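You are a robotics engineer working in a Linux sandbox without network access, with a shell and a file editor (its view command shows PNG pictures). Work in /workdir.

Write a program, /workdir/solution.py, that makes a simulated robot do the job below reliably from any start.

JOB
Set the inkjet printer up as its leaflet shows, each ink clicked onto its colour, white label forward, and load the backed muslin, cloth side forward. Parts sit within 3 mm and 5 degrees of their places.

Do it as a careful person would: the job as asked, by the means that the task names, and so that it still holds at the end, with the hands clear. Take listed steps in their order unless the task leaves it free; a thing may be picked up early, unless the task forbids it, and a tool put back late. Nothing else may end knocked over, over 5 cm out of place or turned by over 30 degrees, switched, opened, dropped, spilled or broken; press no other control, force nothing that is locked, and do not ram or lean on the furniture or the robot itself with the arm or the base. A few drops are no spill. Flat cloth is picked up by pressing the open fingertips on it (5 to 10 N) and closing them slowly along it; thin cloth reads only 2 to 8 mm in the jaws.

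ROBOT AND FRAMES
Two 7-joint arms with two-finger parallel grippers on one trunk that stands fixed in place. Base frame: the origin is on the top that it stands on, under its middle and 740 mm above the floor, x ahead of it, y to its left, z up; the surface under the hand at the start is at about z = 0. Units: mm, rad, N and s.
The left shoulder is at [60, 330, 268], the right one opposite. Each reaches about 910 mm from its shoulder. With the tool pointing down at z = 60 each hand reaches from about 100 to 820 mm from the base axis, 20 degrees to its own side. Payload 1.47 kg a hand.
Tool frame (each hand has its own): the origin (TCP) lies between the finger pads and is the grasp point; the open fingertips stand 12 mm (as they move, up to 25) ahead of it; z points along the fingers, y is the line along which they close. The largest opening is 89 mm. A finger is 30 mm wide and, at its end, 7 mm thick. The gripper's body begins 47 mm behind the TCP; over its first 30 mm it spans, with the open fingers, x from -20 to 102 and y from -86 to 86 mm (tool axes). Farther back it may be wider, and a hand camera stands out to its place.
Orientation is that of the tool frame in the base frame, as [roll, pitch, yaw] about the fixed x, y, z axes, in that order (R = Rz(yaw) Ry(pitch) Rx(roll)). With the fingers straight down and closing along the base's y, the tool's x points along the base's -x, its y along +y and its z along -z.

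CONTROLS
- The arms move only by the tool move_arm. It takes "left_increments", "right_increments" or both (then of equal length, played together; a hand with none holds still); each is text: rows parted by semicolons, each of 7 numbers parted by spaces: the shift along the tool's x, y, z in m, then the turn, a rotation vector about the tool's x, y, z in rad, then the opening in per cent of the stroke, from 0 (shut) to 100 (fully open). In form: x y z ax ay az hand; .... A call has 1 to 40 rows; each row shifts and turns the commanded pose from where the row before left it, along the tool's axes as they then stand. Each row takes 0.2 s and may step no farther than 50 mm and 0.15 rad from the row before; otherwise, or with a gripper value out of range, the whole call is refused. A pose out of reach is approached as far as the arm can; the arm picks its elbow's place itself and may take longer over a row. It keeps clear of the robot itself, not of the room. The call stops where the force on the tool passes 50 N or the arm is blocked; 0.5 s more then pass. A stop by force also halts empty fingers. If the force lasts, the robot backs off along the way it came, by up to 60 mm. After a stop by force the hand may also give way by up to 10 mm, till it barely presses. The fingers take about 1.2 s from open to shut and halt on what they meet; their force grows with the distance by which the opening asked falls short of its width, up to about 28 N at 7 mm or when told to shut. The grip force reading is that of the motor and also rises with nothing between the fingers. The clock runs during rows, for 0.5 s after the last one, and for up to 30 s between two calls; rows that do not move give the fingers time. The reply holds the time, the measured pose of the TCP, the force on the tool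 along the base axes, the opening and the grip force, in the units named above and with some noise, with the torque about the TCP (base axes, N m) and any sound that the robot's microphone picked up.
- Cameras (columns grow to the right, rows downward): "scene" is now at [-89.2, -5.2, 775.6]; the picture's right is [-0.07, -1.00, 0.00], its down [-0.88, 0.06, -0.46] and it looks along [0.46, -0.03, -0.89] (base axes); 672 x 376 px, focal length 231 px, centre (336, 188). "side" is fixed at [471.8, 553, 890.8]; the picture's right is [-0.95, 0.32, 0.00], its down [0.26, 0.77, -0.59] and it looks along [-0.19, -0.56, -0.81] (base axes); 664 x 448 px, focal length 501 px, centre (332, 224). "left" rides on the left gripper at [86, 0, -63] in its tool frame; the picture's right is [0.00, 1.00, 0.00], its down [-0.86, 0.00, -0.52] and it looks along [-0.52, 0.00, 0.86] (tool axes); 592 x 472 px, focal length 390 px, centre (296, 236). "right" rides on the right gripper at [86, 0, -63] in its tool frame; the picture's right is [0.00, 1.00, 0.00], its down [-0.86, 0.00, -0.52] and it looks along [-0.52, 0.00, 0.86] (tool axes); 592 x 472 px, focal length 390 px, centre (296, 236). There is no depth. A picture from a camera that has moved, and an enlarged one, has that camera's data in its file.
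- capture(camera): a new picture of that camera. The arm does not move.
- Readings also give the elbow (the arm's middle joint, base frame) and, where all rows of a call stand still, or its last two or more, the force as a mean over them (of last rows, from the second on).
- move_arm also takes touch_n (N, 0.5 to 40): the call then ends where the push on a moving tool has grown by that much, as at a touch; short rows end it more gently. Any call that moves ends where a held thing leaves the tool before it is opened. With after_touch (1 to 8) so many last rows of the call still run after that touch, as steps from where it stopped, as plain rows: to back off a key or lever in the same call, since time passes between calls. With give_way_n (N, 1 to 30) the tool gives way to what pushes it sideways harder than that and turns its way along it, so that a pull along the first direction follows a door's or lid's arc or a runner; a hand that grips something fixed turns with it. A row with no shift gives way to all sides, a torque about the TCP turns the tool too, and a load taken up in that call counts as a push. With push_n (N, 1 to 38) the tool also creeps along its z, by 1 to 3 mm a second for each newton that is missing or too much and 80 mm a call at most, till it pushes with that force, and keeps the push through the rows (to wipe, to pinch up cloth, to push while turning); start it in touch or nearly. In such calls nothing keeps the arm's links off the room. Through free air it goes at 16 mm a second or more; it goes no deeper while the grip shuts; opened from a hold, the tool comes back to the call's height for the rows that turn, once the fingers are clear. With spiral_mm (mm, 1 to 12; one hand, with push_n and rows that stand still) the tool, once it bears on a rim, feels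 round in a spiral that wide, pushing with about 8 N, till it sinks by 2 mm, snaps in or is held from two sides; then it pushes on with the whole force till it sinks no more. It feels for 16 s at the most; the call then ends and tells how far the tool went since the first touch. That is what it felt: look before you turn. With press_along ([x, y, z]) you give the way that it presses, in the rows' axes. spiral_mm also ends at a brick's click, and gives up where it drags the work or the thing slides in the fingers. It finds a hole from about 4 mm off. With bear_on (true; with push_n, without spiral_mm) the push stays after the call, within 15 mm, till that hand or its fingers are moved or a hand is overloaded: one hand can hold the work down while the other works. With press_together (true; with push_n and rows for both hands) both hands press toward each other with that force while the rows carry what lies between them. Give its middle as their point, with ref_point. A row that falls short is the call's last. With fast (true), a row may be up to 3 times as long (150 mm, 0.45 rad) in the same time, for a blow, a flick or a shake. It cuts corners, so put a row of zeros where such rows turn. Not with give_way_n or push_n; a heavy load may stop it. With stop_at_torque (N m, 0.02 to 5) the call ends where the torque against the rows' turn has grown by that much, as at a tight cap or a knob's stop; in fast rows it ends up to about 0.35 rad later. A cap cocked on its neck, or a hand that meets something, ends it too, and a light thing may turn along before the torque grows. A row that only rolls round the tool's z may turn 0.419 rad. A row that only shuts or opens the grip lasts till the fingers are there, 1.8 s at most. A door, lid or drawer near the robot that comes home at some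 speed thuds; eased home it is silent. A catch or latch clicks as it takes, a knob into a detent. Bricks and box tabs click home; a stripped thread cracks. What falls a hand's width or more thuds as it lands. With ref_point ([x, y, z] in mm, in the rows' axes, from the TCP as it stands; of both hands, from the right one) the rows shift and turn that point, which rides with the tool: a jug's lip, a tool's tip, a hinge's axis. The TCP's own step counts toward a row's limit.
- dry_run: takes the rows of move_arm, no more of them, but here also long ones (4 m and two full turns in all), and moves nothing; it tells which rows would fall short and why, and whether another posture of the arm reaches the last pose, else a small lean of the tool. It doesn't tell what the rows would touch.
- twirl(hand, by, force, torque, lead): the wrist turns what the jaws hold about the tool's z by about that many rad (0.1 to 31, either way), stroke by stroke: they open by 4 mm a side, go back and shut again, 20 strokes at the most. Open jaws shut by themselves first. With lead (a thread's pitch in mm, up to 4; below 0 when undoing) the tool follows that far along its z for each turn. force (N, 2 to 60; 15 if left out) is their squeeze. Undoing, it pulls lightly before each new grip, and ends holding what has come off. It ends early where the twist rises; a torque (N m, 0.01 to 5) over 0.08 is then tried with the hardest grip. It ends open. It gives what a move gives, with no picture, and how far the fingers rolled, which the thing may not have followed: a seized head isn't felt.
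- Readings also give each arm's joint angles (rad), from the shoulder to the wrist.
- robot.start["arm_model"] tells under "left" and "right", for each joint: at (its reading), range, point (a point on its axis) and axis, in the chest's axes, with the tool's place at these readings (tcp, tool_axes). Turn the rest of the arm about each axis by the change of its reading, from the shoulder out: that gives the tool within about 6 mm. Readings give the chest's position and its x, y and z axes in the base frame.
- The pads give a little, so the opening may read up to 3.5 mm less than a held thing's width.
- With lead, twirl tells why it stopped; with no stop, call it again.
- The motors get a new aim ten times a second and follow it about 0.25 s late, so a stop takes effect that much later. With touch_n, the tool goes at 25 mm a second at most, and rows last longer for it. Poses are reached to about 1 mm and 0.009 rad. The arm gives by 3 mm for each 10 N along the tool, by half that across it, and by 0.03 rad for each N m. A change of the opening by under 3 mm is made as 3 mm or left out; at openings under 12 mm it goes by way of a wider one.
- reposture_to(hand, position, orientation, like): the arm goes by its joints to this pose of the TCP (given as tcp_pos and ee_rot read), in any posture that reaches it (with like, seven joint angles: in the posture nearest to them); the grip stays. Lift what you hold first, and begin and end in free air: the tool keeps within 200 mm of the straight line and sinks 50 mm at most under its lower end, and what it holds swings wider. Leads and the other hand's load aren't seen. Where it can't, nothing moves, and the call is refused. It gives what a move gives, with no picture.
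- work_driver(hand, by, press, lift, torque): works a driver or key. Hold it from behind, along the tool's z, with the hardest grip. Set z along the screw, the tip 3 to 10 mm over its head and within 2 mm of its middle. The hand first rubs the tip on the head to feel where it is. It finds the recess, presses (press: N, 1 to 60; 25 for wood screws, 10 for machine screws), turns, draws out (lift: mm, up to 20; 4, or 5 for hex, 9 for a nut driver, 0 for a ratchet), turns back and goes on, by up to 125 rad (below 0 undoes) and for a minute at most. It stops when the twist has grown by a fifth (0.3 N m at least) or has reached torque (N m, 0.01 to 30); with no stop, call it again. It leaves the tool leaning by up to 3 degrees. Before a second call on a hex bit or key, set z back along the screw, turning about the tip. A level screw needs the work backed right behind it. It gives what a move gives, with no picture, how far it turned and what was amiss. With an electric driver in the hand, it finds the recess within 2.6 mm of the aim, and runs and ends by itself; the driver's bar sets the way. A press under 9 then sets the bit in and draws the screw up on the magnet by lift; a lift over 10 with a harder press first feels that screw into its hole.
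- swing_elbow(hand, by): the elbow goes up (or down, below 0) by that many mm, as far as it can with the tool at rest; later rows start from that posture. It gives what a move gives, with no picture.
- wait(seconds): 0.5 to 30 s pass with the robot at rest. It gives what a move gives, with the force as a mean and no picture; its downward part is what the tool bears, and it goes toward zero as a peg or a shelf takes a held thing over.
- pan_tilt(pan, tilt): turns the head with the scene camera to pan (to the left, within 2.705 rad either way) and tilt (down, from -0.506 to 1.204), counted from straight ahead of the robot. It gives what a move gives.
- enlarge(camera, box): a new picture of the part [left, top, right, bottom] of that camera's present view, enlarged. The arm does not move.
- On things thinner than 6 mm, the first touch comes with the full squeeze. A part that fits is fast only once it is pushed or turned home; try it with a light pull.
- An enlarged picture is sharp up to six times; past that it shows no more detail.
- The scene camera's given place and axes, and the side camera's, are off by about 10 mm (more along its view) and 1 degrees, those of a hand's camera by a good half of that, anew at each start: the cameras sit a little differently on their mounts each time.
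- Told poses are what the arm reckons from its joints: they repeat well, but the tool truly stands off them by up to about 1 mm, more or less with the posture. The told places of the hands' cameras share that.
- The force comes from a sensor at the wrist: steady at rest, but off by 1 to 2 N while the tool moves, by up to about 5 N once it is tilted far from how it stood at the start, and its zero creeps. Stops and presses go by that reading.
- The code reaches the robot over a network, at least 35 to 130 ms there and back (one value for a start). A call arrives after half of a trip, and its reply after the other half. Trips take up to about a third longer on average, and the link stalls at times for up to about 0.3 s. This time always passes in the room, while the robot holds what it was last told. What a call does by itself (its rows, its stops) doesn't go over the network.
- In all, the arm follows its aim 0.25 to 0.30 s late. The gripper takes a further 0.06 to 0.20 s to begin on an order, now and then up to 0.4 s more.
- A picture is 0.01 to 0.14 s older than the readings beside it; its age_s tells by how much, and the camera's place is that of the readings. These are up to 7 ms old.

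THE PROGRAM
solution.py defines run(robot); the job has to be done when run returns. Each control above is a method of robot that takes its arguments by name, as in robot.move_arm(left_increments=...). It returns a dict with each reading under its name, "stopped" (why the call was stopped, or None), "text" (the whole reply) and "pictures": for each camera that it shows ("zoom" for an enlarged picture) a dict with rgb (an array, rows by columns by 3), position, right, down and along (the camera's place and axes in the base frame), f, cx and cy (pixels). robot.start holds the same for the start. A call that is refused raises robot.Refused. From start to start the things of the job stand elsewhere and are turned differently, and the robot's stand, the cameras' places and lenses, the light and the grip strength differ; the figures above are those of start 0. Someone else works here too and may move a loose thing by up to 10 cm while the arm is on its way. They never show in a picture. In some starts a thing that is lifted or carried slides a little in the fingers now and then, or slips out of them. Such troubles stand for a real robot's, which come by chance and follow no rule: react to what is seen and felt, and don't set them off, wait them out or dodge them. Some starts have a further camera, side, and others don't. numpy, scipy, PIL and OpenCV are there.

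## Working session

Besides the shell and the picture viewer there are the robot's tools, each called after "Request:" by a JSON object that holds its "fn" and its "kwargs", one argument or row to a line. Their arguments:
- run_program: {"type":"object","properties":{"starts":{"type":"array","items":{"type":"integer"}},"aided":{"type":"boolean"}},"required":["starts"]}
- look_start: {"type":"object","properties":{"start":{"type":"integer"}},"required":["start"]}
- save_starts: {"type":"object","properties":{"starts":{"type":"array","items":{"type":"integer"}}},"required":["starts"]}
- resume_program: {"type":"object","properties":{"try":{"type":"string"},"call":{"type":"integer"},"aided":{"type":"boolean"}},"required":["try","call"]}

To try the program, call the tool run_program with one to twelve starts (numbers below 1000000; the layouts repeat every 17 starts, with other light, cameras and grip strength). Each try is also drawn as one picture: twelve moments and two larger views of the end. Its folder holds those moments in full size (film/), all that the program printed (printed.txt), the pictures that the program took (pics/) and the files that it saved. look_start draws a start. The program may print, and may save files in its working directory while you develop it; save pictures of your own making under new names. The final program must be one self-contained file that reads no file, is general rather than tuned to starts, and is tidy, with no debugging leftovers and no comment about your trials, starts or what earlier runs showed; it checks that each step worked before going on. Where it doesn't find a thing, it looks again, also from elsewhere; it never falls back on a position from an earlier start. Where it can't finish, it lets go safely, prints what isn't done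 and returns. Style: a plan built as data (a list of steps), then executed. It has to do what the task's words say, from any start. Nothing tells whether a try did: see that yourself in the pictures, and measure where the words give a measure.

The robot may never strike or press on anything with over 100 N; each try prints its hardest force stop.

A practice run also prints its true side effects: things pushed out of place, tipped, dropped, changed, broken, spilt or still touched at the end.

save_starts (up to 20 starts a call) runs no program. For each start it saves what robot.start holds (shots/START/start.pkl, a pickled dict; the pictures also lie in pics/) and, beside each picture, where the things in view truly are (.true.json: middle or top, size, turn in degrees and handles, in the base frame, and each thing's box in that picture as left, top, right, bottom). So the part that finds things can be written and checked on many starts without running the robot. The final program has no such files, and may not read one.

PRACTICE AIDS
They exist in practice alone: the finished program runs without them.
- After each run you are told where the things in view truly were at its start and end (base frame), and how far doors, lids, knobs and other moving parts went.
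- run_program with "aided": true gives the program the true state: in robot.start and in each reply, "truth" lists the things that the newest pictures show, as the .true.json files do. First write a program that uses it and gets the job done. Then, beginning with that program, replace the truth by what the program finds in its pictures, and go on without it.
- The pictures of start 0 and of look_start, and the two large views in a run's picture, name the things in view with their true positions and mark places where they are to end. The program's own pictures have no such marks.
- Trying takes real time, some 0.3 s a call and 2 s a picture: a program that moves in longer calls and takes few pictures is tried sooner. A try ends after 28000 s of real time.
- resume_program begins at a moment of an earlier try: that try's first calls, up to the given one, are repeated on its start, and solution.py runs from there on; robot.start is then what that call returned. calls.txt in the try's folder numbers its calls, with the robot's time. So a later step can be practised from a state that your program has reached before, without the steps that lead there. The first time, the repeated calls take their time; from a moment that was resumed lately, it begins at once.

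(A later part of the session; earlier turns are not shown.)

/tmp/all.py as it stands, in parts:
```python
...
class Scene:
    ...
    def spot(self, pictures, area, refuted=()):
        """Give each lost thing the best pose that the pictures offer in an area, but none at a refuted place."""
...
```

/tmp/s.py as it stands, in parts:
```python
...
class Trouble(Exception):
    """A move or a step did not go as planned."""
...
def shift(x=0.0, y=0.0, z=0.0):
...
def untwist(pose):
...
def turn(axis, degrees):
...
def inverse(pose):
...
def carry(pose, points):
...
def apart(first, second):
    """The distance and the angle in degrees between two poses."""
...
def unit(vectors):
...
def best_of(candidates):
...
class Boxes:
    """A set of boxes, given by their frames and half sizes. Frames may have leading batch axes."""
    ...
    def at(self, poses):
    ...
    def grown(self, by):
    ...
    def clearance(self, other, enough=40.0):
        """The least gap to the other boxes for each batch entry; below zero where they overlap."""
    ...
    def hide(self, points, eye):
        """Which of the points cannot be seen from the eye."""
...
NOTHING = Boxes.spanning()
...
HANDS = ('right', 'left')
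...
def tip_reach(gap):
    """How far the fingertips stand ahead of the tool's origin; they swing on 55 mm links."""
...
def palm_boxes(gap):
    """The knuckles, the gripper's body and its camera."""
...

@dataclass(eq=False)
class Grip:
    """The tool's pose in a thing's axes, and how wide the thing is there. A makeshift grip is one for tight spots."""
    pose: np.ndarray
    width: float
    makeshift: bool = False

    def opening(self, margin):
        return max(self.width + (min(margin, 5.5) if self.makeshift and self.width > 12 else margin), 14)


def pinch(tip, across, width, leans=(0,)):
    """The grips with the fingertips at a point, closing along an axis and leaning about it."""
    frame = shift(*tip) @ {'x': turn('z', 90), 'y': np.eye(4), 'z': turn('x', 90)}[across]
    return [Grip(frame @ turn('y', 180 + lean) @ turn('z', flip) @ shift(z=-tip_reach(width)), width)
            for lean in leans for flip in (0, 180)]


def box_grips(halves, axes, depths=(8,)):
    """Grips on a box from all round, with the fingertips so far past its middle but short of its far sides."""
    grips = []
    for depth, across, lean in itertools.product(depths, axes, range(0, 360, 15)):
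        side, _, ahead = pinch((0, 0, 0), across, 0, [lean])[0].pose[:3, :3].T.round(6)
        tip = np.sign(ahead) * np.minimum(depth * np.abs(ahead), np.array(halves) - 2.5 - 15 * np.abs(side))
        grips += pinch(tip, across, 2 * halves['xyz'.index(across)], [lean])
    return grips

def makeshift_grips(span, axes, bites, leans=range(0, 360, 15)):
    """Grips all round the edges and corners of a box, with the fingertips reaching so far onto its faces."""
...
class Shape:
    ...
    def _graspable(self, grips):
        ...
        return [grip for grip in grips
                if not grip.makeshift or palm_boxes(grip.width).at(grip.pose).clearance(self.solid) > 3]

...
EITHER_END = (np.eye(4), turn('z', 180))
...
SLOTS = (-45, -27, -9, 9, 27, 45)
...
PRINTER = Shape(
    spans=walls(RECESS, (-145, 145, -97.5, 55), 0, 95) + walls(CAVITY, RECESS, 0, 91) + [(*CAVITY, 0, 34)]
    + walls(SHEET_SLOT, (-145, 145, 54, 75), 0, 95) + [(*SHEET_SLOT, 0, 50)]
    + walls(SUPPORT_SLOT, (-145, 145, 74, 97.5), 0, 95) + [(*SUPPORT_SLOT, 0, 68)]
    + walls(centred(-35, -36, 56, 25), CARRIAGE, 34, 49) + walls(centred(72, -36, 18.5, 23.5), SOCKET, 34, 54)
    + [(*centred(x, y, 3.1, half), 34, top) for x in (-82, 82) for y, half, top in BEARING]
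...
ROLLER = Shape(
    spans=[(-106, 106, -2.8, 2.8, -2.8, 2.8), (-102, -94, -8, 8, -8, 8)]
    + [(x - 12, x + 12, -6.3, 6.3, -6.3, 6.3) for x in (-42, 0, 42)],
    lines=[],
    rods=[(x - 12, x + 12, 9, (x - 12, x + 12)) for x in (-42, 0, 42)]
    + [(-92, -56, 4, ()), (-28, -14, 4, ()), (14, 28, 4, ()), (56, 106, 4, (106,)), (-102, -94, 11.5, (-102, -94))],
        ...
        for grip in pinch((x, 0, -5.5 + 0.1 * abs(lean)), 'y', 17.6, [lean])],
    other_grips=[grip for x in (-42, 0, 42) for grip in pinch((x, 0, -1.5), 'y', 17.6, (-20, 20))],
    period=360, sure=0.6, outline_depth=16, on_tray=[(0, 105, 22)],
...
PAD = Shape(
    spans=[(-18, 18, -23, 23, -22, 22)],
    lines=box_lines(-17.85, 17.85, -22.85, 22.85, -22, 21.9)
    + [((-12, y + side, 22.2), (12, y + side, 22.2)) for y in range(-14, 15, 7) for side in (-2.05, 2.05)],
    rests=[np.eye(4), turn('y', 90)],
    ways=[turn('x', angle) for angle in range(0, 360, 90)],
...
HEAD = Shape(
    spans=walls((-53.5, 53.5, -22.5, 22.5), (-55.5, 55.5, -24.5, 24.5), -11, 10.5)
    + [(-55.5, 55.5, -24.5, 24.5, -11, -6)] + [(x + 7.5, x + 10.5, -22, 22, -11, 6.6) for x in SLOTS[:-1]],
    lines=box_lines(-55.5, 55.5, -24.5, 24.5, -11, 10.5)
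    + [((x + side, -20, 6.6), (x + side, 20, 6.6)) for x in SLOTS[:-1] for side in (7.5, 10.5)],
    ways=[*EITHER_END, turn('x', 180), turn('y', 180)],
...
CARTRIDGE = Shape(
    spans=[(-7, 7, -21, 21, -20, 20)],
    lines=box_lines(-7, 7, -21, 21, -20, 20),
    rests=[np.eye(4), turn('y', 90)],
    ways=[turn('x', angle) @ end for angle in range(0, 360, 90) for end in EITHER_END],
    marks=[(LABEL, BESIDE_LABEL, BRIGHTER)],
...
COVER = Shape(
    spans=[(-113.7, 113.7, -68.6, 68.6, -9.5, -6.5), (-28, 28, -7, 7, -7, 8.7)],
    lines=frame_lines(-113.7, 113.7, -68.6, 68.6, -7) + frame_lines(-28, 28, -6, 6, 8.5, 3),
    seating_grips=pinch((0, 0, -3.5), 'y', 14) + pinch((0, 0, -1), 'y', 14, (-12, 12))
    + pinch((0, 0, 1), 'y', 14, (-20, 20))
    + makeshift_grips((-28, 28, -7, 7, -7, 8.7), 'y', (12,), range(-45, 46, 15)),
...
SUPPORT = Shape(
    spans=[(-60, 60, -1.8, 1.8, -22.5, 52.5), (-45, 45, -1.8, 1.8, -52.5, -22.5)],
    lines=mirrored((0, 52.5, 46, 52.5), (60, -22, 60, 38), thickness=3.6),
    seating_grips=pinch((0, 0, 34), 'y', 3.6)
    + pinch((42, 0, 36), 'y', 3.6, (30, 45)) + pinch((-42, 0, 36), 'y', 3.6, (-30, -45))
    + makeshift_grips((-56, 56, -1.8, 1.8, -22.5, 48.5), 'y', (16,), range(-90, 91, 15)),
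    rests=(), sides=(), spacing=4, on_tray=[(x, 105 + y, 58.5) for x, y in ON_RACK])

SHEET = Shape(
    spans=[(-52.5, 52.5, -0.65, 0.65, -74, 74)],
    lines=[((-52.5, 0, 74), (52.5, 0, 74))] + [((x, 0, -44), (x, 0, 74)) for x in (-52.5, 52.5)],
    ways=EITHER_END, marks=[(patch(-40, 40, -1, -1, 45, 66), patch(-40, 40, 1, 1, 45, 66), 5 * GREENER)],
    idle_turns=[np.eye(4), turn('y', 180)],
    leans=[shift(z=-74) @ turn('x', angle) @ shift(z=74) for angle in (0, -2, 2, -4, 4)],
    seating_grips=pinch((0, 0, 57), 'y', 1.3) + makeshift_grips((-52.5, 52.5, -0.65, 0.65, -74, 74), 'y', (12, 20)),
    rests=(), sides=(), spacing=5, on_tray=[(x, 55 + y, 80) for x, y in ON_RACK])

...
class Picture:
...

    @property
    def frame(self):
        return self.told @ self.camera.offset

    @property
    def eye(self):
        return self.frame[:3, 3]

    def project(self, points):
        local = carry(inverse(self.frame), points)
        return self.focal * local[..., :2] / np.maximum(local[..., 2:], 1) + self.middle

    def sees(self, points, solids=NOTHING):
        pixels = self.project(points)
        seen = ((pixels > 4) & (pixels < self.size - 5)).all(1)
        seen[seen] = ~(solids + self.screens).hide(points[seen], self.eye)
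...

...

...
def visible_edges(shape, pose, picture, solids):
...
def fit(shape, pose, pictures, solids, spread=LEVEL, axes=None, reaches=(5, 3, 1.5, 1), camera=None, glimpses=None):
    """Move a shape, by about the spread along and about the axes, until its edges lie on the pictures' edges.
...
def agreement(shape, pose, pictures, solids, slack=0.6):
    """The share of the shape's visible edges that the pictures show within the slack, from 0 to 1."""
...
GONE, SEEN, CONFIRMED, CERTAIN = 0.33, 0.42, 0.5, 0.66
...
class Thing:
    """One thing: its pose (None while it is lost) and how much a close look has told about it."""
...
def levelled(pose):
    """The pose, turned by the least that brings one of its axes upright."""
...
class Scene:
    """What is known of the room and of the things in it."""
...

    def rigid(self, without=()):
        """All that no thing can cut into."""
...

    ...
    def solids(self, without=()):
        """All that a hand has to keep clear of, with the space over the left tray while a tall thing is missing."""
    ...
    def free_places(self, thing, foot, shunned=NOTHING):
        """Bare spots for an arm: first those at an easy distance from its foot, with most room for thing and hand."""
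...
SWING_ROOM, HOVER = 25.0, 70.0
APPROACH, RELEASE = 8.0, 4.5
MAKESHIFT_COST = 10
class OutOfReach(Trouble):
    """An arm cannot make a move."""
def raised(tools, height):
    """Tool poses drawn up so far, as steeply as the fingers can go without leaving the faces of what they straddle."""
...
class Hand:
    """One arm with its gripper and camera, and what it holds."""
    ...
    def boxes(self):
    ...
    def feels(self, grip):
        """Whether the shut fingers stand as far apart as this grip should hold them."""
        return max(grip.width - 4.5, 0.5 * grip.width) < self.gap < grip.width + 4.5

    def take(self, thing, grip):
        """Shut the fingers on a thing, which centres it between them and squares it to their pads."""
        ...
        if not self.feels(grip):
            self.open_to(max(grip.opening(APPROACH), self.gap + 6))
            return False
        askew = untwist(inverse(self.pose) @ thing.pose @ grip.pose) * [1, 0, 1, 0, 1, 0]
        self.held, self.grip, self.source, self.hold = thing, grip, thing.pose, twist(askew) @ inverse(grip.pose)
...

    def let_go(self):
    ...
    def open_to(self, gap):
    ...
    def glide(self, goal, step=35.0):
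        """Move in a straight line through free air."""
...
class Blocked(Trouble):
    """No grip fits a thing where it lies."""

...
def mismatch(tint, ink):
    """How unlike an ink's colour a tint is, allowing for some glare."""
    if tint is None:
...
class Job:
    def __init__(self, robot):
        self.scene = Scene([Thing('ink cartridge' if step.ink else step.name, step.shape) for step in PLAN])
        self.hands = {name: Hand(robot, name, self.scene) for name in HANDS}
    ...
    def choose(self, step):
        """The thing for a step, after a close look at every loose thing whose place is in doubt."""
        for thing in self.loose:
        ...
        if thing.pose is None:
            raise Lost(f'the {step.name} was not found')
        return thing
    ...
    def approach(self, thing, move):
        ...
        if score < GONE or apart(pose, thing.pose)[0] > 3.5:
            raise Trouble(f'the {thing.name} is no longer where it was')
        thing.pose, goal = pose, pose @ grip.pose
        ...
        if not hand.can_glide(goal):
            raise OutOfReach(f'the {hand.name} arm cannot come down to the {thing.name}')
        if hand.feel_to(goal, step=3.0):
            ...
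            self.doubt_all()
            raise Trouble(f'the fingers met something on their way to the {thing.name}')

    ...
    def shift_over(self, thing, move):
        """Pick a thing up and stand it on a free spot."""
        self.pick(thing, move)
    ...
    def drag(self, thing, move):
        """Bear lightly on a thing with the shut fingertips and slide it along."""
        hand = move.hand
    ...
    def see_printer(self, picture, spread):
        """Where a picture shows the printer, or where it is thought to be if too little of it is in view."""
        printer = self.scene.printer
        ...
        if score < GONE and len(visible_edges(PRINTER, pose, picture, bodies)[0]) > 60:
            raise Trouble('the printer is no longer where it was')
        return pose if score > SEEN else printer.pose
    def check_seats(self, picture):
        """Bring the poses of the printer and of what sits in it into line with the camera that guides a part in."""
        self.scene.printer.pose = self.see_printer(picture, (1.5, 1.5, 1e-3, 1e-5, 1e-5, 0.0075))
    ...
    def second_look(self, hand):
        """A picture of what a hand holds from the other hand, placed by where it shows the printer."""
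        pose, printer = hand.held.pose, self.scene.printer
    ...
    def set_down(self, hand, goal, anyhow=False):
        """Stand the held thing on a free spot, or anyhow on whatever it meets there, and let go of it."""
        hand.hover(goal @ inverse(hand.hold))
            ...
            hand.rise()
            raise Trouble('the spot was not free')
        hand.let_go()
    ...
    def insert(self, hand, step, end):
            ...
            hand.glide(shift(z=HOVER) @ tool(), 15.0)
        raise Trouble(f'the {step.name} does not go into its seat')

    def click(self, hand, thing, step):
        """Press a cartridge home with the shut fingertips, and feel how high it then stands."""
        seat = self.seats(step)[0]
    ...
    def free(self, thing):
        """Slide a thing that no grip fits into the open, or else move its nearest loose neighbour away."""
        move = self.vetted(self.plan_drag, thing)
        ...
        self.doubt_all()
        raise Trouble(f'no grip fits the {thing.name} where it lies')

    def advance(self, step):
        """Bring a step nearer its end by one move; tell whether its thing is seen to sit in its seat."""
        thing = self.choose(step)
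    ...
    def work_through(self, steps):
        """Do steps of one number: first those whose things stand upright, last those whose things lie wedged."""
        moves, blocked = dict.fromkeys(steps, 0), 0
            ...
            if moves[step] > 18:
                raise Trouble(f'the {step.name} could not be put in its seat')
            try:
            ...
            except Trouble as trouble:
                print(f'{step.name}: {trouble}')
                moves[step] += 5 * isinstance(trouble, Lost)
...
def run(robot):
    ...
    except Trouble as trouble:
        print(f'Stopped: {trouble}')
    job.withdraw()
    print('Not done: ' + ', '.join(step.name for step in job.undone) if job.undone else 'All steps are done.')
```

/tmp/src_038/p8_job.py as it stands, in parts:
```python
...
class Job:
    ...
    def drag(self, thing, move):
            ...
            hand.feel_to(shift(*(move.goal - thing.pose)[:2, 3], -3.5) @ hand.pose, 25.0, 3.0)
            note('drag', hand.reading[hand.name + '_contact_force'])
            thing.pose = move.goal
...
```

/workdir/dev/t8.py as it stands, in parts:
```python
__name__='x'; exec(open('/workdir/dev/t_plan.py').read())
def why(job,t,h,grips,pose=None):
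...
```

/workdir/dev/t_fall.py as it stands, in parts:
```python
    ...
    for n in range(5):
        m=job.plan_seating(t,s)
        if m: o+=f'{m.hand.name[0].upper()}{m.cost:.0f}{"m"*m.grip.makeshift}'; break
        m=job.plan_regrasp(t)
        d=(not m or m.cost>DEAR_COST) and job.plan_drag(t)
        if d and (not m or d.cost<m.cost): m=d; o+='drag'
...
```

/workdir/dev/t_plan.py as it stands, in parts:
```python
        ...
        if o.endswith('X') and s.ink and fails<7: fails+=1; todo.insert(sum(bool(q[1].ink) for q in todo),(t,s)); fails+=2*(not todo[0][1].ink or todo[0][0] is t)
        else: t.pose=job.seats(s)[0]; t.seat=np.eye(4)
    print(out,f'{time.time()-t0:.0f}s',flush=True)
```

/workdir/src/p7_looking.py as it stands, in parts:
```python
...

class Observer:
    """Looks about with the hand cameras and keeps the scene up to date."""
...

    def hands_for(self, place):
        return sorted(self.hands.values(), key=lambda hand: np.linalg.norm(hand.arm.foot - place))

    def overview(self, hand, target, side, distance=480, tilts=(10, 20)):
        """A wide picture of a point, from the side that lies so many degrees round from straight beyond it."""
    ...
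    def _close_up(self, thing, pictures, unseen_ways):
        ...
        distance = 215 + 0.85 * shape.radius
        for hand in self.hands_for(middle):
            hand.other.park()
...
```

```bash
cd /workdir && rm src/p8_job.py && cat > src/p8_plan.py <<'E'


# ---------------------------------------------------------------- the plan

INKS = {'black': (0.2, 0.2, 0.21), 'grey': (0.58, 0.6, 0.64), 'blue': (0.2, 0.66, 0.95),
        'pink': (0.88, 0.3, 0.62), 'yellow': (1.02, 0.9, 0.15), 'red': (0.82, 0.27, 0.19)}


@dataclass(eq=False)
class Step:
    """One thing to put in its seat. Steps with the same number in the leaflet may come in any order.

    seat, ends: where the thing goes in its host's axes, and the ways round that it may go.
    depth: how far it goes down past the seat's rim; drop: how far over the seat it is let go.
    play: the steps in which the hand feels for the seat; slack: how far short a touch may end its way down.
    second_eye: whether the other hand looks at it before it goes in.
    lean: how it is leant before it is let go; tolerance: how far off it may be seen, in mm and degrees.
    """
    number: int
    name: str
    shape: Shape
    seat: tuple
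    depth: float
    host: Shape = PRINTER
    ends: tuple = EITHER_END[:1]
    drop: float = 0.3
    play: tuple = (1.0, 1.0)
    slack: float = 4.0
    second_eye: bool = False
    ink: str = None
    lean: np.ndarray = None
    tolerance: tuple = (2.8, 4.5)


PLAN = [
    Step(2, 'feed roller', ROLLER, (0, 22, 66), depth=14),
    Step(3, 'waste pad', PAD, (72, -36, 56), depth=20, ends=EITHER_END),
    Step(4, 'print head', HEAD, (-35, -36, 48), depth=12),
    *[Step(5, f'{ink} ink', CARTRIDGE, (x, 0, 14), depth=17, host=HEAD, drop=11, play=(1, 1.5), slack=1.5, ink=ink)
      for ink, x in zip(INKS, SLOTS)],
    Step(6, 'cover', COVER, (0, -17, 100.5), depth=4, ends=EITHER_END, play=(0.5, 0.5), slack=1.2, second_eye=True),
    Step(7, 'sheet support', SUPPORT, (0, 84, 121), depth=27, ends=EITHER_END, play=(2, 2), second_eye=True),
    Step(8, 'muslin sheet', SHEET, (0, 64, 124), depth=45, ends=SHEET.idle_turns, drop=1.0, play=(2, 1.5),
         second_eye=True, lean=shift(0, 1.3, -74) @ turn('x', -0.6) @ shift(z=74), tolerance=(4.5, 2.25)),
]


# ---------------------------------------------------------------- choosing moves

FAIR_COST, DEAR_COST = 12, 24


@dataclass
class Move:
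    """A hand takes a thing with a grip and brings it to a goal."""
    hand: Hand
    thing: Thing
    grip: Grip
    goal: np.ndarray
    cost: float

    @property
    def first_tool(self):
        return self.thing.pose @ self.grip.entry.pose

    @property
    def last_tool(self):
        return self.goal @ self.grip.pose


def cheapest_in(costs, hand, thing, grips, goals):
    """A list of the best move in a table of costs by goal and grip; empty if none can be made."""
    goal, grip = np.unravel_index(costs.argmin(), costs.shape)
    return [Move(hand, thing, grips[grip], goals[goal], costs.min())] if np.isfinite(costs.min()) else []


def cheapest(moves):
    return min(moves, key=lambda move: move.cost, default=None)


class Planner:
    """Chooses hands, grips and resting places, and remembers those that ended in trouble."""

    def __init__(self, scene, hands):
        self.scene, self.hands, self.setbacks = scene, hands, []

    def costs(self, hand, thing, poses, grips, margin=APPROACH):
        """The cost of each grip (columns) on the thing at each pose (rows)."""
        tools = (np.reshape(poses, (-1, 1, 4, 4)) @ np.array([grip.pose for grip in grips])).reshape(-1, 4, 4)
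        obstacles = self.scene.solids([thing]) + hand.other.arm.column
        costs = hand.costs(tools, list(grips) * len(poses), margin, obstacles)
        for failed_hand, failed, penalty in self.setbacks:
            costs[(np.abs(tools - failed) < [0.2, 0.2, 0.2, 15]).all((1, 2)) & (failed_hand is hand)] += penalty
        return costs.reshape(len(poses), len(grips))

    def picks(self, hand, thing, grips):
        """The cost of taking the thing as it lies with each grip."""
        return self.costs(hand, thing, [thing.pose], [grip.entry for grip in grips])[0]

    @contextlib.contextmanager
    def trying(self, hand, tool):
        """Make a tool pose dearer for later plans if going there ends in trouble."""
        try:
            yield
        except Trouble as trouble:
            self.setbacks.append((hand, tool, 25 if isinstance(trouble, OutOfReach) else 4))
            raise

    def vetted(self, plan, *arguments):
        """The best move of a kind for which the robot itself knows the postures; None if there is none."""
        for _ in range(8):
            move = plan(*arguments)
            if not move:
                break
            move.hand.other.park()
            barred = [tool for tool in (move.first_tool, move.last_tool) if not move.hand.can_reach(tool)]
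            note('plan', plan.__name__, move.hand.name, move.cost, move.first_tool, move.last_tool, 'BARRED' * len(barred), 'cock %d' % move.grip.cock * bool(move.grip.cock))
            if not barred:
                return move
            self.setbacks += [(move.hand, tool, math.inf) for tool in barred]
        return None

    def rests(self, hand, thing, sides, shunned=NOTHING):
        """The poses in which a thing may be stood on free spots, with each of the sides up."""
        places = self.scene.free_places(thing, hand.arm.foot, shunned)
        return [shift(*place) @ shift(z=thing.shape.height(side)) @ turn('z', yaw) @ side
                for place, side, yaw in itertools.product(places, sides, range(0, 360, 30))]

    def seating(self, thing, step):
        """The best move of a thing straight into its seat; None if there is none."""
        goals, grips = [shift(z=step.drop) @ seat for seat in self.scene.seats(step)], thing.shape.seating_grips
        releases = {hand: self.costs(hand, thing, goals, grips, RELEASE) for hand in self.hands.values()}
        if np.isinf(list(releases.values())).all():
            self.scene.doubt_all()
            raise Trouble(f'no hand has room at the seat of the {step.name}')
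        return cheapest(move for hand, costs in releases.items()
                        for move in cheapest_in(self.picks(hand, thing, grips) + costs, hand, thing, grips, goals))

    def regrasp(self, thing, shunned=NOTHING):
        """The first of the cheapest chain of moves between free spots that leaves a thing ready to be seated."""
        shape, moves = thing.shape, []
        makeshift = np.array([grip.makeshift for grip in shape.grips])
        for hand in nearest_first(self.hands, thing.pose[:3, 3]):
            picks = self.picks(hand, thing, shape.grips)
            worthwhile = makeshift & (picks < picks[~makeshift].min() + MAKESHIFT_COST)
            spare = [k for k in np.argsort(picks) if worthwhile[k]]
            chosen = [*np.flatnonzero(~makeshift), *spare[::len(spare) // 40 + 1]]
            grips, picks = [shape.grips[k] for k in chosen], picks[chosen]
            for sides in (shape.sides[:1], shape.sides) if np.isfinite(picks).any() else ():
                rests = [rest for rest in self.rests(hand, thing, sides, shunned) if max(apart(rest, thing.pose)) > 20]
                if not rests or any(move.cost < FAIR_COST for move in moves):
                    break
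                costs = self.costs(hand, thing, rests, grips) + 1
                ahead = costs[:, np.less(chosen, len(shape.seating_grips))].min(1, keepdims=True)
                for _ in range(2):
                    ahead = np.minimum(ahead, (costs + (costs + ahead).min(0)).min(1, keepdims=True))
                moves += cheapest_in(picks + costs + ahead, hand, thing, grips, rests)
        return cheapest(moves)

    def _slides(self, thing):
        """The poses to which a thing can be slid without meeting anything."""
        obstacles = sum((hand.arm.column for hand in self.hands.values()), self.scene.solids([thing]))
        lifted, goals = shift(z=1.5) @ thing.pose, []
        for angle, length in itertools.product(np.radians(range(0, 360, 30)), (30, 60)):
            way = length * np.array([math.cos(angle), math.sin(angle)])
            path = np.array([shift(*share * way) for share in (0, 0.2, 0.5, 1)])
            room = thing.shape.solid.at(path @ lifted).clearance(obstacles)
            if room.min() > min(room[0], 1) - 0.2 and room[-1] > 1:
                goals.append(path[-1] @ thing.pose)
        return goals

    def drag(self, thing):
        """A slide of a low thing under the shut fingertips, to where a grip fits it; None if there is none."""
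        goals, moves = self._slides(thing), []
        if not goals or thing.shape.height(thing.pose) > 12:
            return None
        top = inverse(thing.pose) @ shift(*thing.pose[:2, 3], carry(thing.pose, thing.shape.corners)[:, 2].max() + 3)
        grips = [Grip(top @ turn('z', yaw) @ turn('y', 180 + lean) @ shift(15 * np.sign(lean), 0, -tip_reach(0)), 0)
                 for yaw in range(0, 360, 15) for lean in (-45, -30, -15, 0, 15, 30)]
        ordinary = [grip for grip in thing.shape.grips if not grip.makeshift]
        ahead = np.min([self.costs(hand, thing, goals, ordinary) for hand in self.hands.values()], (0, 2))
        for hand in self.hands.values():
            costs = self.picks(hand, thing, grips) + self.costs(hand, thing, goals, grips) + ahead[:, None]
            moves += cheapest_in(costs, hand, thing, grips, goals)
        return cheapest(moves)
E
cat > src/p9_job.py <<'E'


# ---------------------------------------------------------------- handling

class Insertion:
    """Lowers what a hand holds into its seat. Where it lands on a rim, the hand feels beside that, then looks again."""

    def __init__(self, observer, hand, step, end):
        self.observer, self.scene, self.hand, self.step, self.end = observer, observer.scene, hand, step, end
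        self.over_rim = step.depth - step.drop + 4

    def tool(self, offset=(0, 0), height=0.0, lean=np.eye(4)):
        """The tool's pose that has the thing so many steps beside its seat and so high over it."""
        step = self.step
        beside = shift(*np.multiply(offset, step.play), step.drop + height)
        return self.scene.host(step).pose @ shift(*step.seat) @ beside @ lean @ self.end @ inverse(self.hand.hold)

    @property
    def height(self):
        return self.hand.pose[2, 3] - self.tool()[2, 3]

    def _come_down(self, twice):
        """Bring the thing to just over the rim, by the sight of one hand or of both."""
        self.observer.check_hold_and_seats(self.hand, twice)
        self.hand.align(self.tool(height=HOVER))
        if self.hand.feel_to(self.tool(height=self.over_rim + 3), step=4.0):
            self.hand.rise()
            self.scene.doubt_all()
            raise Trouble(f'something is in the way of the {self.step.name}')
        if not twice:
            self.observer.check_hold_and_seats(self.hand, twice)

    def _probe(self, offset):
        self.hand.align(self.tool(offset, self.over_rim))
        self.hand.feel_to(self.tool(offset), 4.0, 1.0)
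        note('insert', offset, self.height, untwist(inverse(self.scene.seats(self.step)[0]) @ self.hand.held.pose), self.hand.reading[self.hand.name + '_contact_force'])
        return self.height

    def _feel_in(self, attempt):
        """Feel round for the seat: the offset at which the thing went deepest, and whether it is in."""
        untried, heights, best = list(itertools.product(range(-2, 3), repeat=2)), {}, (0, 0)
        slack = self.step.slack
        while len(heights) < 5 + 4 * attempt and heights.get(best, math.inf) > slack:
            offset = min(untried, key=lambda offset: math.dist(offset, best) + 0.01 * abs(offset[1]))
            untried.remove(offset)
            heights[offset] = self._probe(offset)
            best = offset if heights[offset] < heights[best] - 1 or heights[offset] <= slack else best
        if not self.step.ink or heights[best] >= 3.5:
            return best, heights[best] <= slack
        if best != offset:
            self._probe(best)
        self.hand.feel_to(shift(z=-15) @ self.hand.pose, 32.0, 1.0)
        note('wedge', self.height, self.hand.reading[self.hand.name + '_contact_force'], self.hand.reading['stopped'])
        return best, self.height <= (0.5 if attempt else -1)

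    def carry_out(self):
        hand, step = self.hand, self.step
        hand.hover(self.tool())
        for attempt in range(3):
            self._come_down(twice=step.second_eye or attempt > 0)
            offset, is_in = self._feel_in(attempt)
            if is_in:
                break
            hand.glide(self.tool(offset, self.over_rim + 3), 5.0)
            hand.glide(self.tool(height=HOVER), 15.0)
        else:
            raise Trouble(f'the {step.name} does not go into its seat')
        if step.lean is not None:
            hand.align(self.tool(offset, 3, step.lean))
            hand.feel_to(self.tool(offset, -2.5, step.lean), 3.0, 1.0)
            note('lean', untwist(inverse(self.scene.seats(step)[0]) @ hand.held.pose), hand.reading[hand.name + '_contact_force'], hand.reading['stopped'])
        hand.let_go()
        hand.rise()


class Handler:
    """Carries out moves, and checks each by touch and by sight."""

    def __init__(self, observer, planner):
        self.observer, self.planner, self.scene = observer, planner, observer.scene

    def approach(self, move):
        """Hover over a thing, see that it is still there, and feel down to the grip."""
        hand, thing = move.hand, move.thing
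        hand.other.park()
        hand.open_to(move.grip.entry.opening(APPROACH))
        hand.hover(move.first_tool)
        self.observer.check_place(hand, thing)
        goal = move.first_tool
        hand.align(raised(goal, HOVER))
        if not hand.can_glide(goal):
            raise OutOfReach(f'the {hand.name} arm cannot come down to the {thing.name}')
        if hand.feel_to(goal, step=3.0):
            hand.feel_to(goal, 4.0)
        if apart(hand.pose, goal)[0] > 2.5:
            hand.rise()
            self.scene.doubt_all()
            raise Trouble(f'the fingers met something on their way to the {thing.name}')

    def pick(self, move):
        with self.planner.trying(move.hand, move.first_tool):
            self.approach(move)
            taken = move.hand.take(move.thing, move.grip)
            move.hand.rise()
            if not taken:
                raise Trouble(f'the fingers missed the {move.thing.name}')

    def set_down(self, hand, goal, anyhow=False):
        """Stand the held thing on a free spot, or anyhow on whatever it meets there, and let go of it."""
        hand.hover(goal @ inverse(hand.hold))
        self.observer.check_hold(hand, [hand.snap()])
        tool = goal @ inverse(hand.hold)
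        hand.align(shift(z=HOVER) @ tool)
        if not hand.feel_to(shift(z=8) @ tool, step=4.0):
            hand.feel_to(shift(z=-1) @ tool, 4.0, 1.0)
        note('down', hand.held, hand.held.pose, hand.pose[2, 3] - tool[2, 3])
        if hand.pose[2, 3] - tool[2, 3] > 5 and not anyhow:
            hand.rise()
            raise Trouble('the spot was not free')
        hand.let_go()
        hand.rise()

    def shift_over(self, move):
        """Pick a thing up and stand it on a free spot."""
        self.pick(move)
        with self.planner.trying(move.hand, move.last_tool):
            self.set_down(move.hand, move.goal)

    def drag(self, move):
        """Bear lightly on a thing with the shut fingertips and slide it along."""
        hand, thing = move.hand, move.thing
        with self.planner.trying(hand, move.first_tool):
            self.approach(move)
        hand.open_to(0)
        if hand.feel_to(shift(z=-8) @ hand.pose, 4.0, 1.0):
            hand.feel_to(shift(*(move.goal - thing.pose)[:2, 3], -3.5) @ hand.pose, 25.0, 3.0)
            note('drag', hand.reading[hand.name + '_contact_force'])
            thing.pose = move.goal
        hand.rise()

    def seat(self, move, step):
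        """Pick a thing up and put it in its seat."""
        end = step.ends[np.argmin([apart(seat, move.goal)[1] for seat in self.scene.seats(step)])]
        self.pick(move)
        with self.planner.trying(move.hand, move.last_tool):
            Insertion(self.observer, move.hand, step, end).carry_out()
        if step.ink:
            self.click(move.hand, move.thing, step)

    def click(self, hand, thing, step):
        """Press a cartridge home with the shut fingertips, and feel how high it then stands."""
        seat, grips = self.scene.seats(step)[0], pinch((0, 0, 20), 'x', 0)
        top = seat @ grips[self.planner.costs(hand, thing, [shift(z=4) @ seat], grips).argmin()].pose
        if apart(hand.pose, top)[1] > 20 or apart(hand.pose, top)[0] > 100:
            hand.other.park()
            hand.hover(top)
        hand.open_to(0)
        hand.align(shift(z=22) @ top)
        for presses in range(3):
            hand.feel_to(shift(z=-4) @ top, 4.0, 1.0)
            height = hand.pose[2, 3] - top[2, 3]
            note('top', height, hand.reading[hand.name + '_contact_force'])
            if presses == 2 or not 2.2 < height < 14.5:
                break
            hand.feel_to(shift(z=-24) @ top, 33.0 + 7 * presses, 1.0, give_way_n=1)
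            note('push', hand.pose[2, 3] - top[2, 3], hand.reading[hand.name + '_contact_force'])
            hand.glide(shift(z=16) @ top)
        hand.rise()
        thing.pose, thing.inspected, thing.clicked = shift(z=max(height, 0)) @ seat, False, abs(height) < 2.2

    def put_away(self, hand):
        """Set down what a hand holds, where it came from or else on a free spot."""
        thing, grip = hand.held, Grip(inverse(hand.hold), hand.grip.width)
        side = levelled(shift(*-thing.pose[:3, 3]) @ thing.pose)
        goals = self.planner.rests(hand, thing, [side])
        goals = [goals[k] for k in np.argsort(self.planner.costs(hand, thing, goals, [grip], RELEASE)[:, 0])[:2]]
        for attempt, goal in enumerate([hand.source, *goals, hand.source]):
            if hand.held:
                with contextlib.suppress(Trouble):
                    self.set_down(hand, goal, anyhow=attempt > 1)


# ---------------------------------------------------------------- the job

MOVES_PER_STEP = 18


class Blocked(Trouble):
    """No grip fits a thing where it lies."""


def mismatch(tint, ink):
    """How unlike an ink's colour a tint is, allowing for some glare."""
    if tint is None:
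        return 0.6
    return min(np.linalg.norm(np.log((tint + 0.1) / ((np.array(INKS[ink]) + glare) / (1 + glare) + 0.1))) + glare / 2
               for glare in (0, 0.1, 0.2, 0.35))


class Job:
    """Works through the plan. A step counts as done only once its thing is seen to sit in its seat."""

    def __init__(self, robot):
        self.scene = Scene([Thing('ink cartridge' if step.ink else step.name, step.shape) for step in PLAN])
        self.hands = {name: Hand(robot, name, self.scene) for name in HANDS}
        self.hands['left'].other, self.hands['right'].other = self.hands['right'], self.hands['left']
        self.observer, self.planner = Observer(self.scene, self.hands), Planner(self.scene, self.hands)
        self.handler = Handler(self.observer, self.planner)
        self.undone, self.pressed = list(PLAN), set()

    def _match(self, step):
        things = [thing for thing in self.scene.loose if thing.shape is step.shape]
        if not step.ink:
            return things[0]
        inks = [other.ink for other in self.undone if other.ink]
        _, order = linear_sum_assignment([[mismatch(thing.tint, ink) for thing in things] for ink in inks])
        return things[order[inks.index(step.ink)]]

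    def choose(self, step):
        """The thing for a step, after a close look at every loose thing whose place is in doubt."""
        for thing in self.scene.loose:
            if not thing.inspected:
                with contextlib.suppress(Trouble):
                    self.observer.locate(thing)
                thing.inspected = True
        if self._match(step).pose is None:
            self.observer.locate(self._match(step))
        thing = self._match(step)
        if thing.pose is None:
            raise Lost(f'the {step.name} was not found')
        return thing

    def _neighbours(self, thing, space, reach):
        """The other loose things within reach of a space, the nearest first."""
        gaps = {other: space.clearance(other.solid, 2 * reach)
                for other in self.scene.loose if other is not thing and other.pose is not None}
        return sorted((other for other in gaps if gaps[other] < reach), key=gaps.get)

    def relocate(self, thing):
        """Stand or slide a thing to where a better grip fits it."""
        move = self.planner.vetted(self.planner.regrasp, thing)
        if not move:
            raise Blocked(thing)
        slide = move.cost > DEAR_COST and self.planner.vetted(self.planner.drag, thing)
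        if slide and slide.cost < move.cost:
            self.handler.drag(slide)
        else:
            self.handler.shift_over(move)

    def free(self, thing):
        """Slide a thing that no grip fits into the open, or else move its nearest loose neighbour away."""
        move = self.planner.vetted(self.planner.drag, thing)
        if move:
            self.handler.drag(move)
            return
        for other in self._neighbours(thing, thing.solid, 60):
            move = self.planner.vetted(self.planner.regrasp, other, thing.solid.grown(50))
            if move:
                self.handler.shift_over(move)
                return
        self.scene.doubt_all()
        raise Trouble(f'no grip fits the {thing.name} where it lies')

    def bring(self, thing, step):
        """Make one move that brings a thing toward its seat, or that clears the seat for it."""
        solid = step.shape.solid
        space = Boxes(solid.frames @ shift(z=20), solid.halves + [0, 0, 20]).at(self.scene.seats(step)[0])
        intruders = self._neighbours(thing, space, 1)
        ready = (thing.oriented or not thing.shape.sides) and not intruders
        move = ready and self.planner.vetted(self.planner.seating, thing, step)
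        if move:
            self.handler.seat(move, step)
        else:
            self.relocate(intruders[0] if intruders else thing)

    def advance(self, step):
        """Bring a step nearer its end by one move; tell whether its thing is seen to sit in its seat."""
        thing = self.choose(step)
        seat = min(self.scene.seats(step), key=lambda seat: apart(seat, thing.pose)[1])
        *across, upward = thing.pose[:3, 3] - seat[:3, 3]
        note('advance', step.name, thing.tint, math.hypot(*across), upward, apart(seat, thing.pose)[1])
        in_line = thing.oriented and np.less((math.hypot(*across), apart(seat, thing.pose)[1]), step.tolerance).all()
        if in_line and (thing.clicked if step.ink else upward < 2.8):
            thing.pose, thing.seat = seat, inverse(self.scene.printer.pose) @ seat
            return True
        if in_line and step.ink and upward < 15 and step not in self.pressed:
            self.pressed.add(step)
            self.handler.click(nearest_first(self.hands, thing.pose[:3, 3])[0], thing, step)
        else:
            self.pressed.discard(step)
            self.bring(thing, step)
        return False

    def work_through(self, steps):
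        """Do steps of one number: first those whose things stand upright, last those whose things lie wedged."""
        moves, blocked = dict.fromkeys(steps, 0), 0
        with contextlib.suppress(Trouble):
            steps = sorted(steps, key=lambda step: self.choose(step).pose[2, 2] < 0.9)
        while steps:
            step = steps[0]
            moves[step] += 1
            if moves[step] > MOVES_PER_STEP:
                raise Trouble(f'the {step.name} could not be put in its seat')
            try:
                try:
                    if self.advance(step):
                        self.undone.remove(steps.pop(0))
                    blocked = 0
                except Blocked as block:
                    blocked += 1
                    if blocked < len(steps):
                        steps.append(steps.pop(0))
                    else:
                        self.free(*block.args)
            except Trouble as trouble:
                print(f'{step.name}: {trouble}')
                moves[step] += 5 * isinstance(trouble, Lost)
                self.withdraw()
                if any(hand.held for hand in self.hands.values()):
                    raise
                self.observer.review(self.scene.printer.pose[:3, 3])

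    def withdraw(self):
        """Empty both hands and take them out of the way; each gets a second turn once the other has moved."""
        for hand in self.hands.values():
            if hand.held:
                self.handler.put_away(hand)
        for hand in 2 * list(self.hands.values()):
            hand.park()


def run(robot):
    job = Job(robot)
    try:
        job.observer.explore()
        for _, steps in itertools.groupby(PLAN, key=lambda step: step.number):
            job.work_through(list(steps))
    except (Trouble, ValueError) as trouble:
        print(f'Stopped: {trouble}')
    job.withdraw()
    print('Not done: ' + ', '.join(step.name for step in job.undone) if job.undone else 'All steps are done.')
E
cat >> src/p7_looking.py <<'E'

    def check_place(self, hand, thing):
        """See from a hand that hovers over a thing that it is still there, and just where."""
        pictures, bodies = [hand.snap()], self.scene.bodies([thing])
        pose = fit(thing.outline, thing.pose, pictures, bodies, (1.5, 1.5, 0.1, 1e-3, 1e-3, 0.02), reaches=(3, 1.5, 1))
        score = agreement(thing.outline, pose, pictures, bodies)
        note('hover', thing, pose, score, pictures[0], hand.name, hand.pose[:3, 2])
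        thing.inspected = thing.clicked = False
        if score < GONE or apart(pose, thing.pose)[0] > 3.5:
            raise Trouble(f'the {thing.name} is no longer where it was')
        thing.pose = pose

    def check_hold(self, hand, pictures):
        """See how a thing lies in the fingers, where it may have slid and turned."""
        thing, bodies, fits = hand.held, self.scene.bodies([hand.held]), []
        shape = replace(thing.outline, spacing=thing.shape.spacing / 2, say=6, seating_grips=[], other_grips=[])
        sideways = (0,) if thing.shape is CARTRIDGE and len(pictures) < 2 else (0, -3.5, 3.5, -7, 7)
        spread = (max(*sideways, 0.4) / 2, 1, 3, 0.002, 0.06, 0.002)
        for x, z, angle in itertools.product(sideways, (0, -3.5, 3.5, 7), (0, -8, 8)):
            guess = hand.pose @ shift(x, 0, z + 15) @ turn('y', angle) @ shift(z=-15) @ hand.hold
            pose = fit(shape, guess, pictures, bodies, spread, hand.pose, (2.5, 1.5, 1))
            fits.append((agreement(shape, pose, pictures, bodies, 0.3) - 0.007 * sum(apart(pose, thing.pose)), pose))
        score, pose = best_of(fits)
        note('hold', thing, pose, score, *pictures, untwist(inverse(hand.pose @ hand.hold) @ pose))
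        if score > 0.25:
            thing.pose, hand.hold = pose, inverse(hand.pose) @ pose

    def _see_printer(self, picture, spread):
        """Where a picture shows the printer, or where it is thought to be if too little of it is in view."""
        printer = self.scene.printer
        bodies = self.scene.bodies([printer])
        pose = fit(PRINTER, printer.pose, [picture], bodies, spread, reaches=(3.5, 2, 1.5, 1))
        score = agreement(PRINTER, pose, [picture], bodies)
        note('host', printer, pose, score, picture, untwist(inverse(printer.pose) @ pose), len(visible_edges(PRINTER, pose, picture, bodies)[0]))
        if score < GONE and len(visible_edges(PRINTER, pose, picture, bodies)[0]) > 60:
            raise Trouble('the printer is no longer where it was')
        return pose if score > SEEN else printer.pose

    def _check_seats(self, picture):
        """Bring the poses of the printer and of what sits in it into line with the camera that guides a part in."""
        self.scene.printer.pose = self._see_printer(picture, (1.5, 1.5, 1e-3, 1e-5, 1e-5, 0.0075))
        for thing in (thing for thing in self.scene.things if thing.seat is not None):
            thing.pose = self.scene.printer.pose @ thing.seat
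            if thing.shape is HEAD:
                bodies, spread = self.scene.bodies([thing]), (0.3, 0.3, 1e-3, 1e-5, 1e-5, 0.0015)
                pose = fit(HEAD, thing.pose, [picture], bodies, spread, reaches=(1.1, 1.5, 1))
                thing.pose = pose if agreement(HEAD, pose, [picture], bodies) > SEEN else thing.pose

    def _second_look(self, hand):
        """A picture of what a hand holds from the other hand, placed by where it shows the printer."""
        pose, corners = hand.held.pose, hand.held.shape.corners
        broad = pose[:3, np.ptp(corners, axis=0).argmin()]
        screens = hand.boxes() + self.scene.bodies([hand.held])

        def merit(eye):
            return 2 * abs(unit(eye - pose[:3, 3]) @ broad) - 4 * screens.hide(carry(pose, corners), eye).mean()

        picture = hand.other.look(pose[:3, 3] - [0, 0, 30], 330, (40, 55, 70), merit)
        hand.other.park()
        if not picture:
            return []
        shown = self._see_printer(picture, (2, 2, 0.7, 0.002, 0.002, 0.006))
        picture.told = self.scene.printer.pose @ inverse(shown) @ picture.told
        return [picture]

    def check_hold_and_seats(self, hand, twice):
        """See from a hand over the printer how its load lies against the seats, and twice from the other hand too."""
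        picture = hand.snap()
        self._check_seats(picture)
        self.check_hold(hand, [picture] + (self._second_look(hand) if twice else []))
E
cat > /tmp/e.py <<'E'
exec(open('/workdir/dev/ed.py').read())
sub(7,'''    def hands_for(self, place):
        return sorted(self.hands.values(), key=lambda hand: np.linalg.norm(hand.arm.foot - place))

''','')
sub(7,"self.hands_for(","nearest_first(self.hands, ",0)
sub(7,"class Observer:",'''def nearest_first(hands, place):
    return sorted(hands.values(), key=lambda hand: np.linalg.norm(hand.arm.foot - place))


class Observer:''')
sub(5,'''    def rigid(self, without=()):''','''    @property
    def loose(self):
        return [thing for thing in self.things if thing.seat is None]

    def doubt_all(self):
        for thing in self.loose:
            thing.inspected = False

    def host(self, step):
        return next(thing for thing in (self.printer, *self.things) if thing.shape is step.host)

    def seats(self, step):
        return [self.host(step).pose @ shift(*step.seat) @ end for end in step.ends]

    def rigid(self, without=()):''')
between(3,'''    """The tool's pose in a thing's axes''','def pinch(','''    """The tool's pose in a thing's axes, and how wide the thing is there. A makeshift grip is one for tight spots.

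    A cocked grip takes the edge of a thin plate with the fingers at so many degrees to its faces;
    the plate swings square to them as it is lifted.
    """
    pose: np.ndarray
    width: float
    makeshift: bool = False
    cock: float = 0.0

    @property
    def entry(self):
        """The grip as the fingers come to it."""
        if not self.cock:
            return self
        pivot, angle = shift(z=tip_reach(self.width) - PLATE_BITE / 2), math.radians(abs(self.cock))
        return Grip(self.pose @ pivot @ turn('x', self.cock) @ inverse(pivot),
                    PLATE_BITE * math.tan(angle) + self.width / math.cos(angle), makeshift=True)

    def opening(self, margin):
        return max(self.width + (min(margin, 5.5) if self.makeshift and self.width > 12 else margin), 14)


''')
sub(3,"@dataclass(eq=False)\nclass Grip:","PLATE_BITE = 14\n\n\n@dataclass(eq=False)\nclass Grip:")
sub(3,"@dataclass(eq=False)\nclass Shape:",'''def cocked_grips(span, leans):
    """Grips on the raised edges of a thin plate that lies too flat for the gripper to come square to it."""
    return [replace(grip, cock=side * angle) for grip in makeshift_grips(span, 'y', [PLATE_BITE], leans)
            for side in (-1, 1) for angle in (15, 30, 45, 55)]


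@dataclass(eq=False)
class Shape:''')
sub(3,"palm_boxes(grip.width).at(grip.pose).clearance","palm_boxes(grip.width).at(grip.entry.pose).clearance")
sub(3,"'y', (16,), range(-90, 91, 15)),","'y', (16,), range(-90, 91, 15))\n    + cocked_grips((-60, 60, -1.8, 1.8, -22.5, 52.5), (-90, 0, 90)),")
sub(3,"-74, 74), 'y', (12, 20)),","-74, 74), 'y', (12, 20))\n    + cocked_grips((-52.5, 52.5, -0.65, 0.65, -74, 74), range(0, 360, 90)),")
sub(3,"for grip in pinch((x, 0, -1.5), 'y', 17.6, (-20, 20))],","""for grip in pinch((x, 0, -1.5), 'y', 17.6, (-20, 20))] + [
        replace(grip, pose=turn('x', roll) @ grip.pose, makeshift=True)
        for (x, width), roll in itertools.product(((-110, 23), (-98, 23), (-74, 8), (74, 8), (96, 8)), (0, -20, 20))
        for grip in pinch((x, 0, -4), 'y', width, range(-45, 46, 15))],""")
sub(6,"< self.gap < grip.width + 4.5","< self.gap < grip.entry.width + 4.5")
sub(6,"self.open_to(max(grip.opening(APPROACH), self.gap + 6))","self.open_to(max(grip.entry.opening(APPROACH), self.gap + 6))")
sub(6,"inverse(self.pose) @ thing.pose @ grip.pose)","inverse(self.pose) @ thing.pose @ grip.entry.pose)")
for f in ('dev/t_plan.py','dev/t_fall.py'):
    for a,b in (('job.plan_seating','job.planner.seating'),('job.plan_regrasp','job.planner.regrasp'),('job.plan_drag','job.planner.drag')): sub(f,a,b,0)
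sub('dev/t_plan.py','job.seats(','job.scene.seats(',0)
sub('dev/t_fall.py','{"m"*m.grip.makeshift}\'; break','{"m"*m.grip.makeshift} cock {m.grip.cock} {m.first_tool[:3,2].round(2)} {m.last_tool[:3,2].round(2)}\'; break')
E
python3 /tmp/e.py && python3 dev/build.py /tmp/s.py && python3 dev/lint.py /tmp/s.py; awk 'length>120 {print FNR": "$0}' /tmp/s.py
export OMP_NUM_THREADS=1 OPENBLAS_NUM_THREADS=1; (python3 dev/t_fall.py 0 > /tmp/a.txt 2>&1 & python3 dev/t_fall.py 1 > /tmp/b.txt 2>&1; wait); cat /tmp/a.txt /tmp/b.txt
```

```text
2354 lines; longest 120
undefined []
unused ['_', '__add__', '__init__', '__post_init__', 'run']
attrs? []
037_start17 665 ink cartridge z77 up[ 0.83 -0.55 -0.11]:  r30m>r6>R0 cock 0.0 [-0.  0. -1.] [-0.  0. -1.] 10s
037_start24 1514 ink cartridge z54 up[-0.58  0.01  0.81]:  r22m>R0 cock 0.0 [ 0. -0. -1.] [-0. -0. -1.] 12s
037_start39 203 feed roller z14 up[ 0. -0.  1.]:  X 0s
037_start48 299 print head z97 up[ 0.23 -0.05  0.97]:  L1 cock 0.0 [ 0.22 -0.09 -0.97] [ 0. -0. -1.] 0s
037_start51 1199 cover z104 up[-0. -0.  1.]:  R0 cock 0.0 [ 0.  0. -1.] [-0.  0. -1.] 0s
037_start58 1666 muslin sheet z17 up[-0.   -0.98  0.21]:  L25m cock 55 [ 0.39  0.   -0.92] [-0.  0. -1.] 1s
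037_start37 375 print head z107 up[-0.  0.  1.]:  R1 cock 0.0 [ 0.  0. -1.] [ 0.  0. -1.] 0s
037_start58 963 ink cartridge z27 up[ 0. -1.  0.]:  r4>R0 cock 0.0 [-0.  0. -1.] [-0.  0. -1.] 1s
037_start24 1401 ink cartridge z13 up[ 1.  0. -0.]:  r6>R0 cock 0.0 [ 0.  0. -1.] [-0. -0. -1.] 2s
037_start35 1136 cover z59 up[-0.    0.68  0.73]:  L1 cock 0.0 [ 0.21 -0.67 -0.72] [ 0.    0.21 -0.98] 0s
037_start47 1339 muslin sheet z54 up[-0.   -0.69  0.72]:  X 1s
037_start50 205 feed roller z105 up[-0. -0.  1.]:  L3 cock 0.0 [ 0. -0. -1.] [ 0. -0. -1.] 0s
037_start52 195 feed roller z19 up[-0.1   0.02  1.  ]:  L6 cock 0.0 [ 0.03  0.1  -1.  ] [-0. -0. -1.] 0s
037_start62 363 print head z98 up[ 0.23 -0.01  0.97]:  R1 cock 0.0 [-0.02 -0.23 -0.97] [ 0.  0. -1.] 0s
037_start51 893 ink cartridge z26 up[-0. -0.  1.]:  L0 cock 0.0 [-0. -0. -1.] [-0.  0. -1.] 0s
037_start47 267 waste pad z118 up[ 0. -0.  1.]:  L0 cock 0.0 [ 0.  0. -1.] [ 0. -0. -1.] 0s
```

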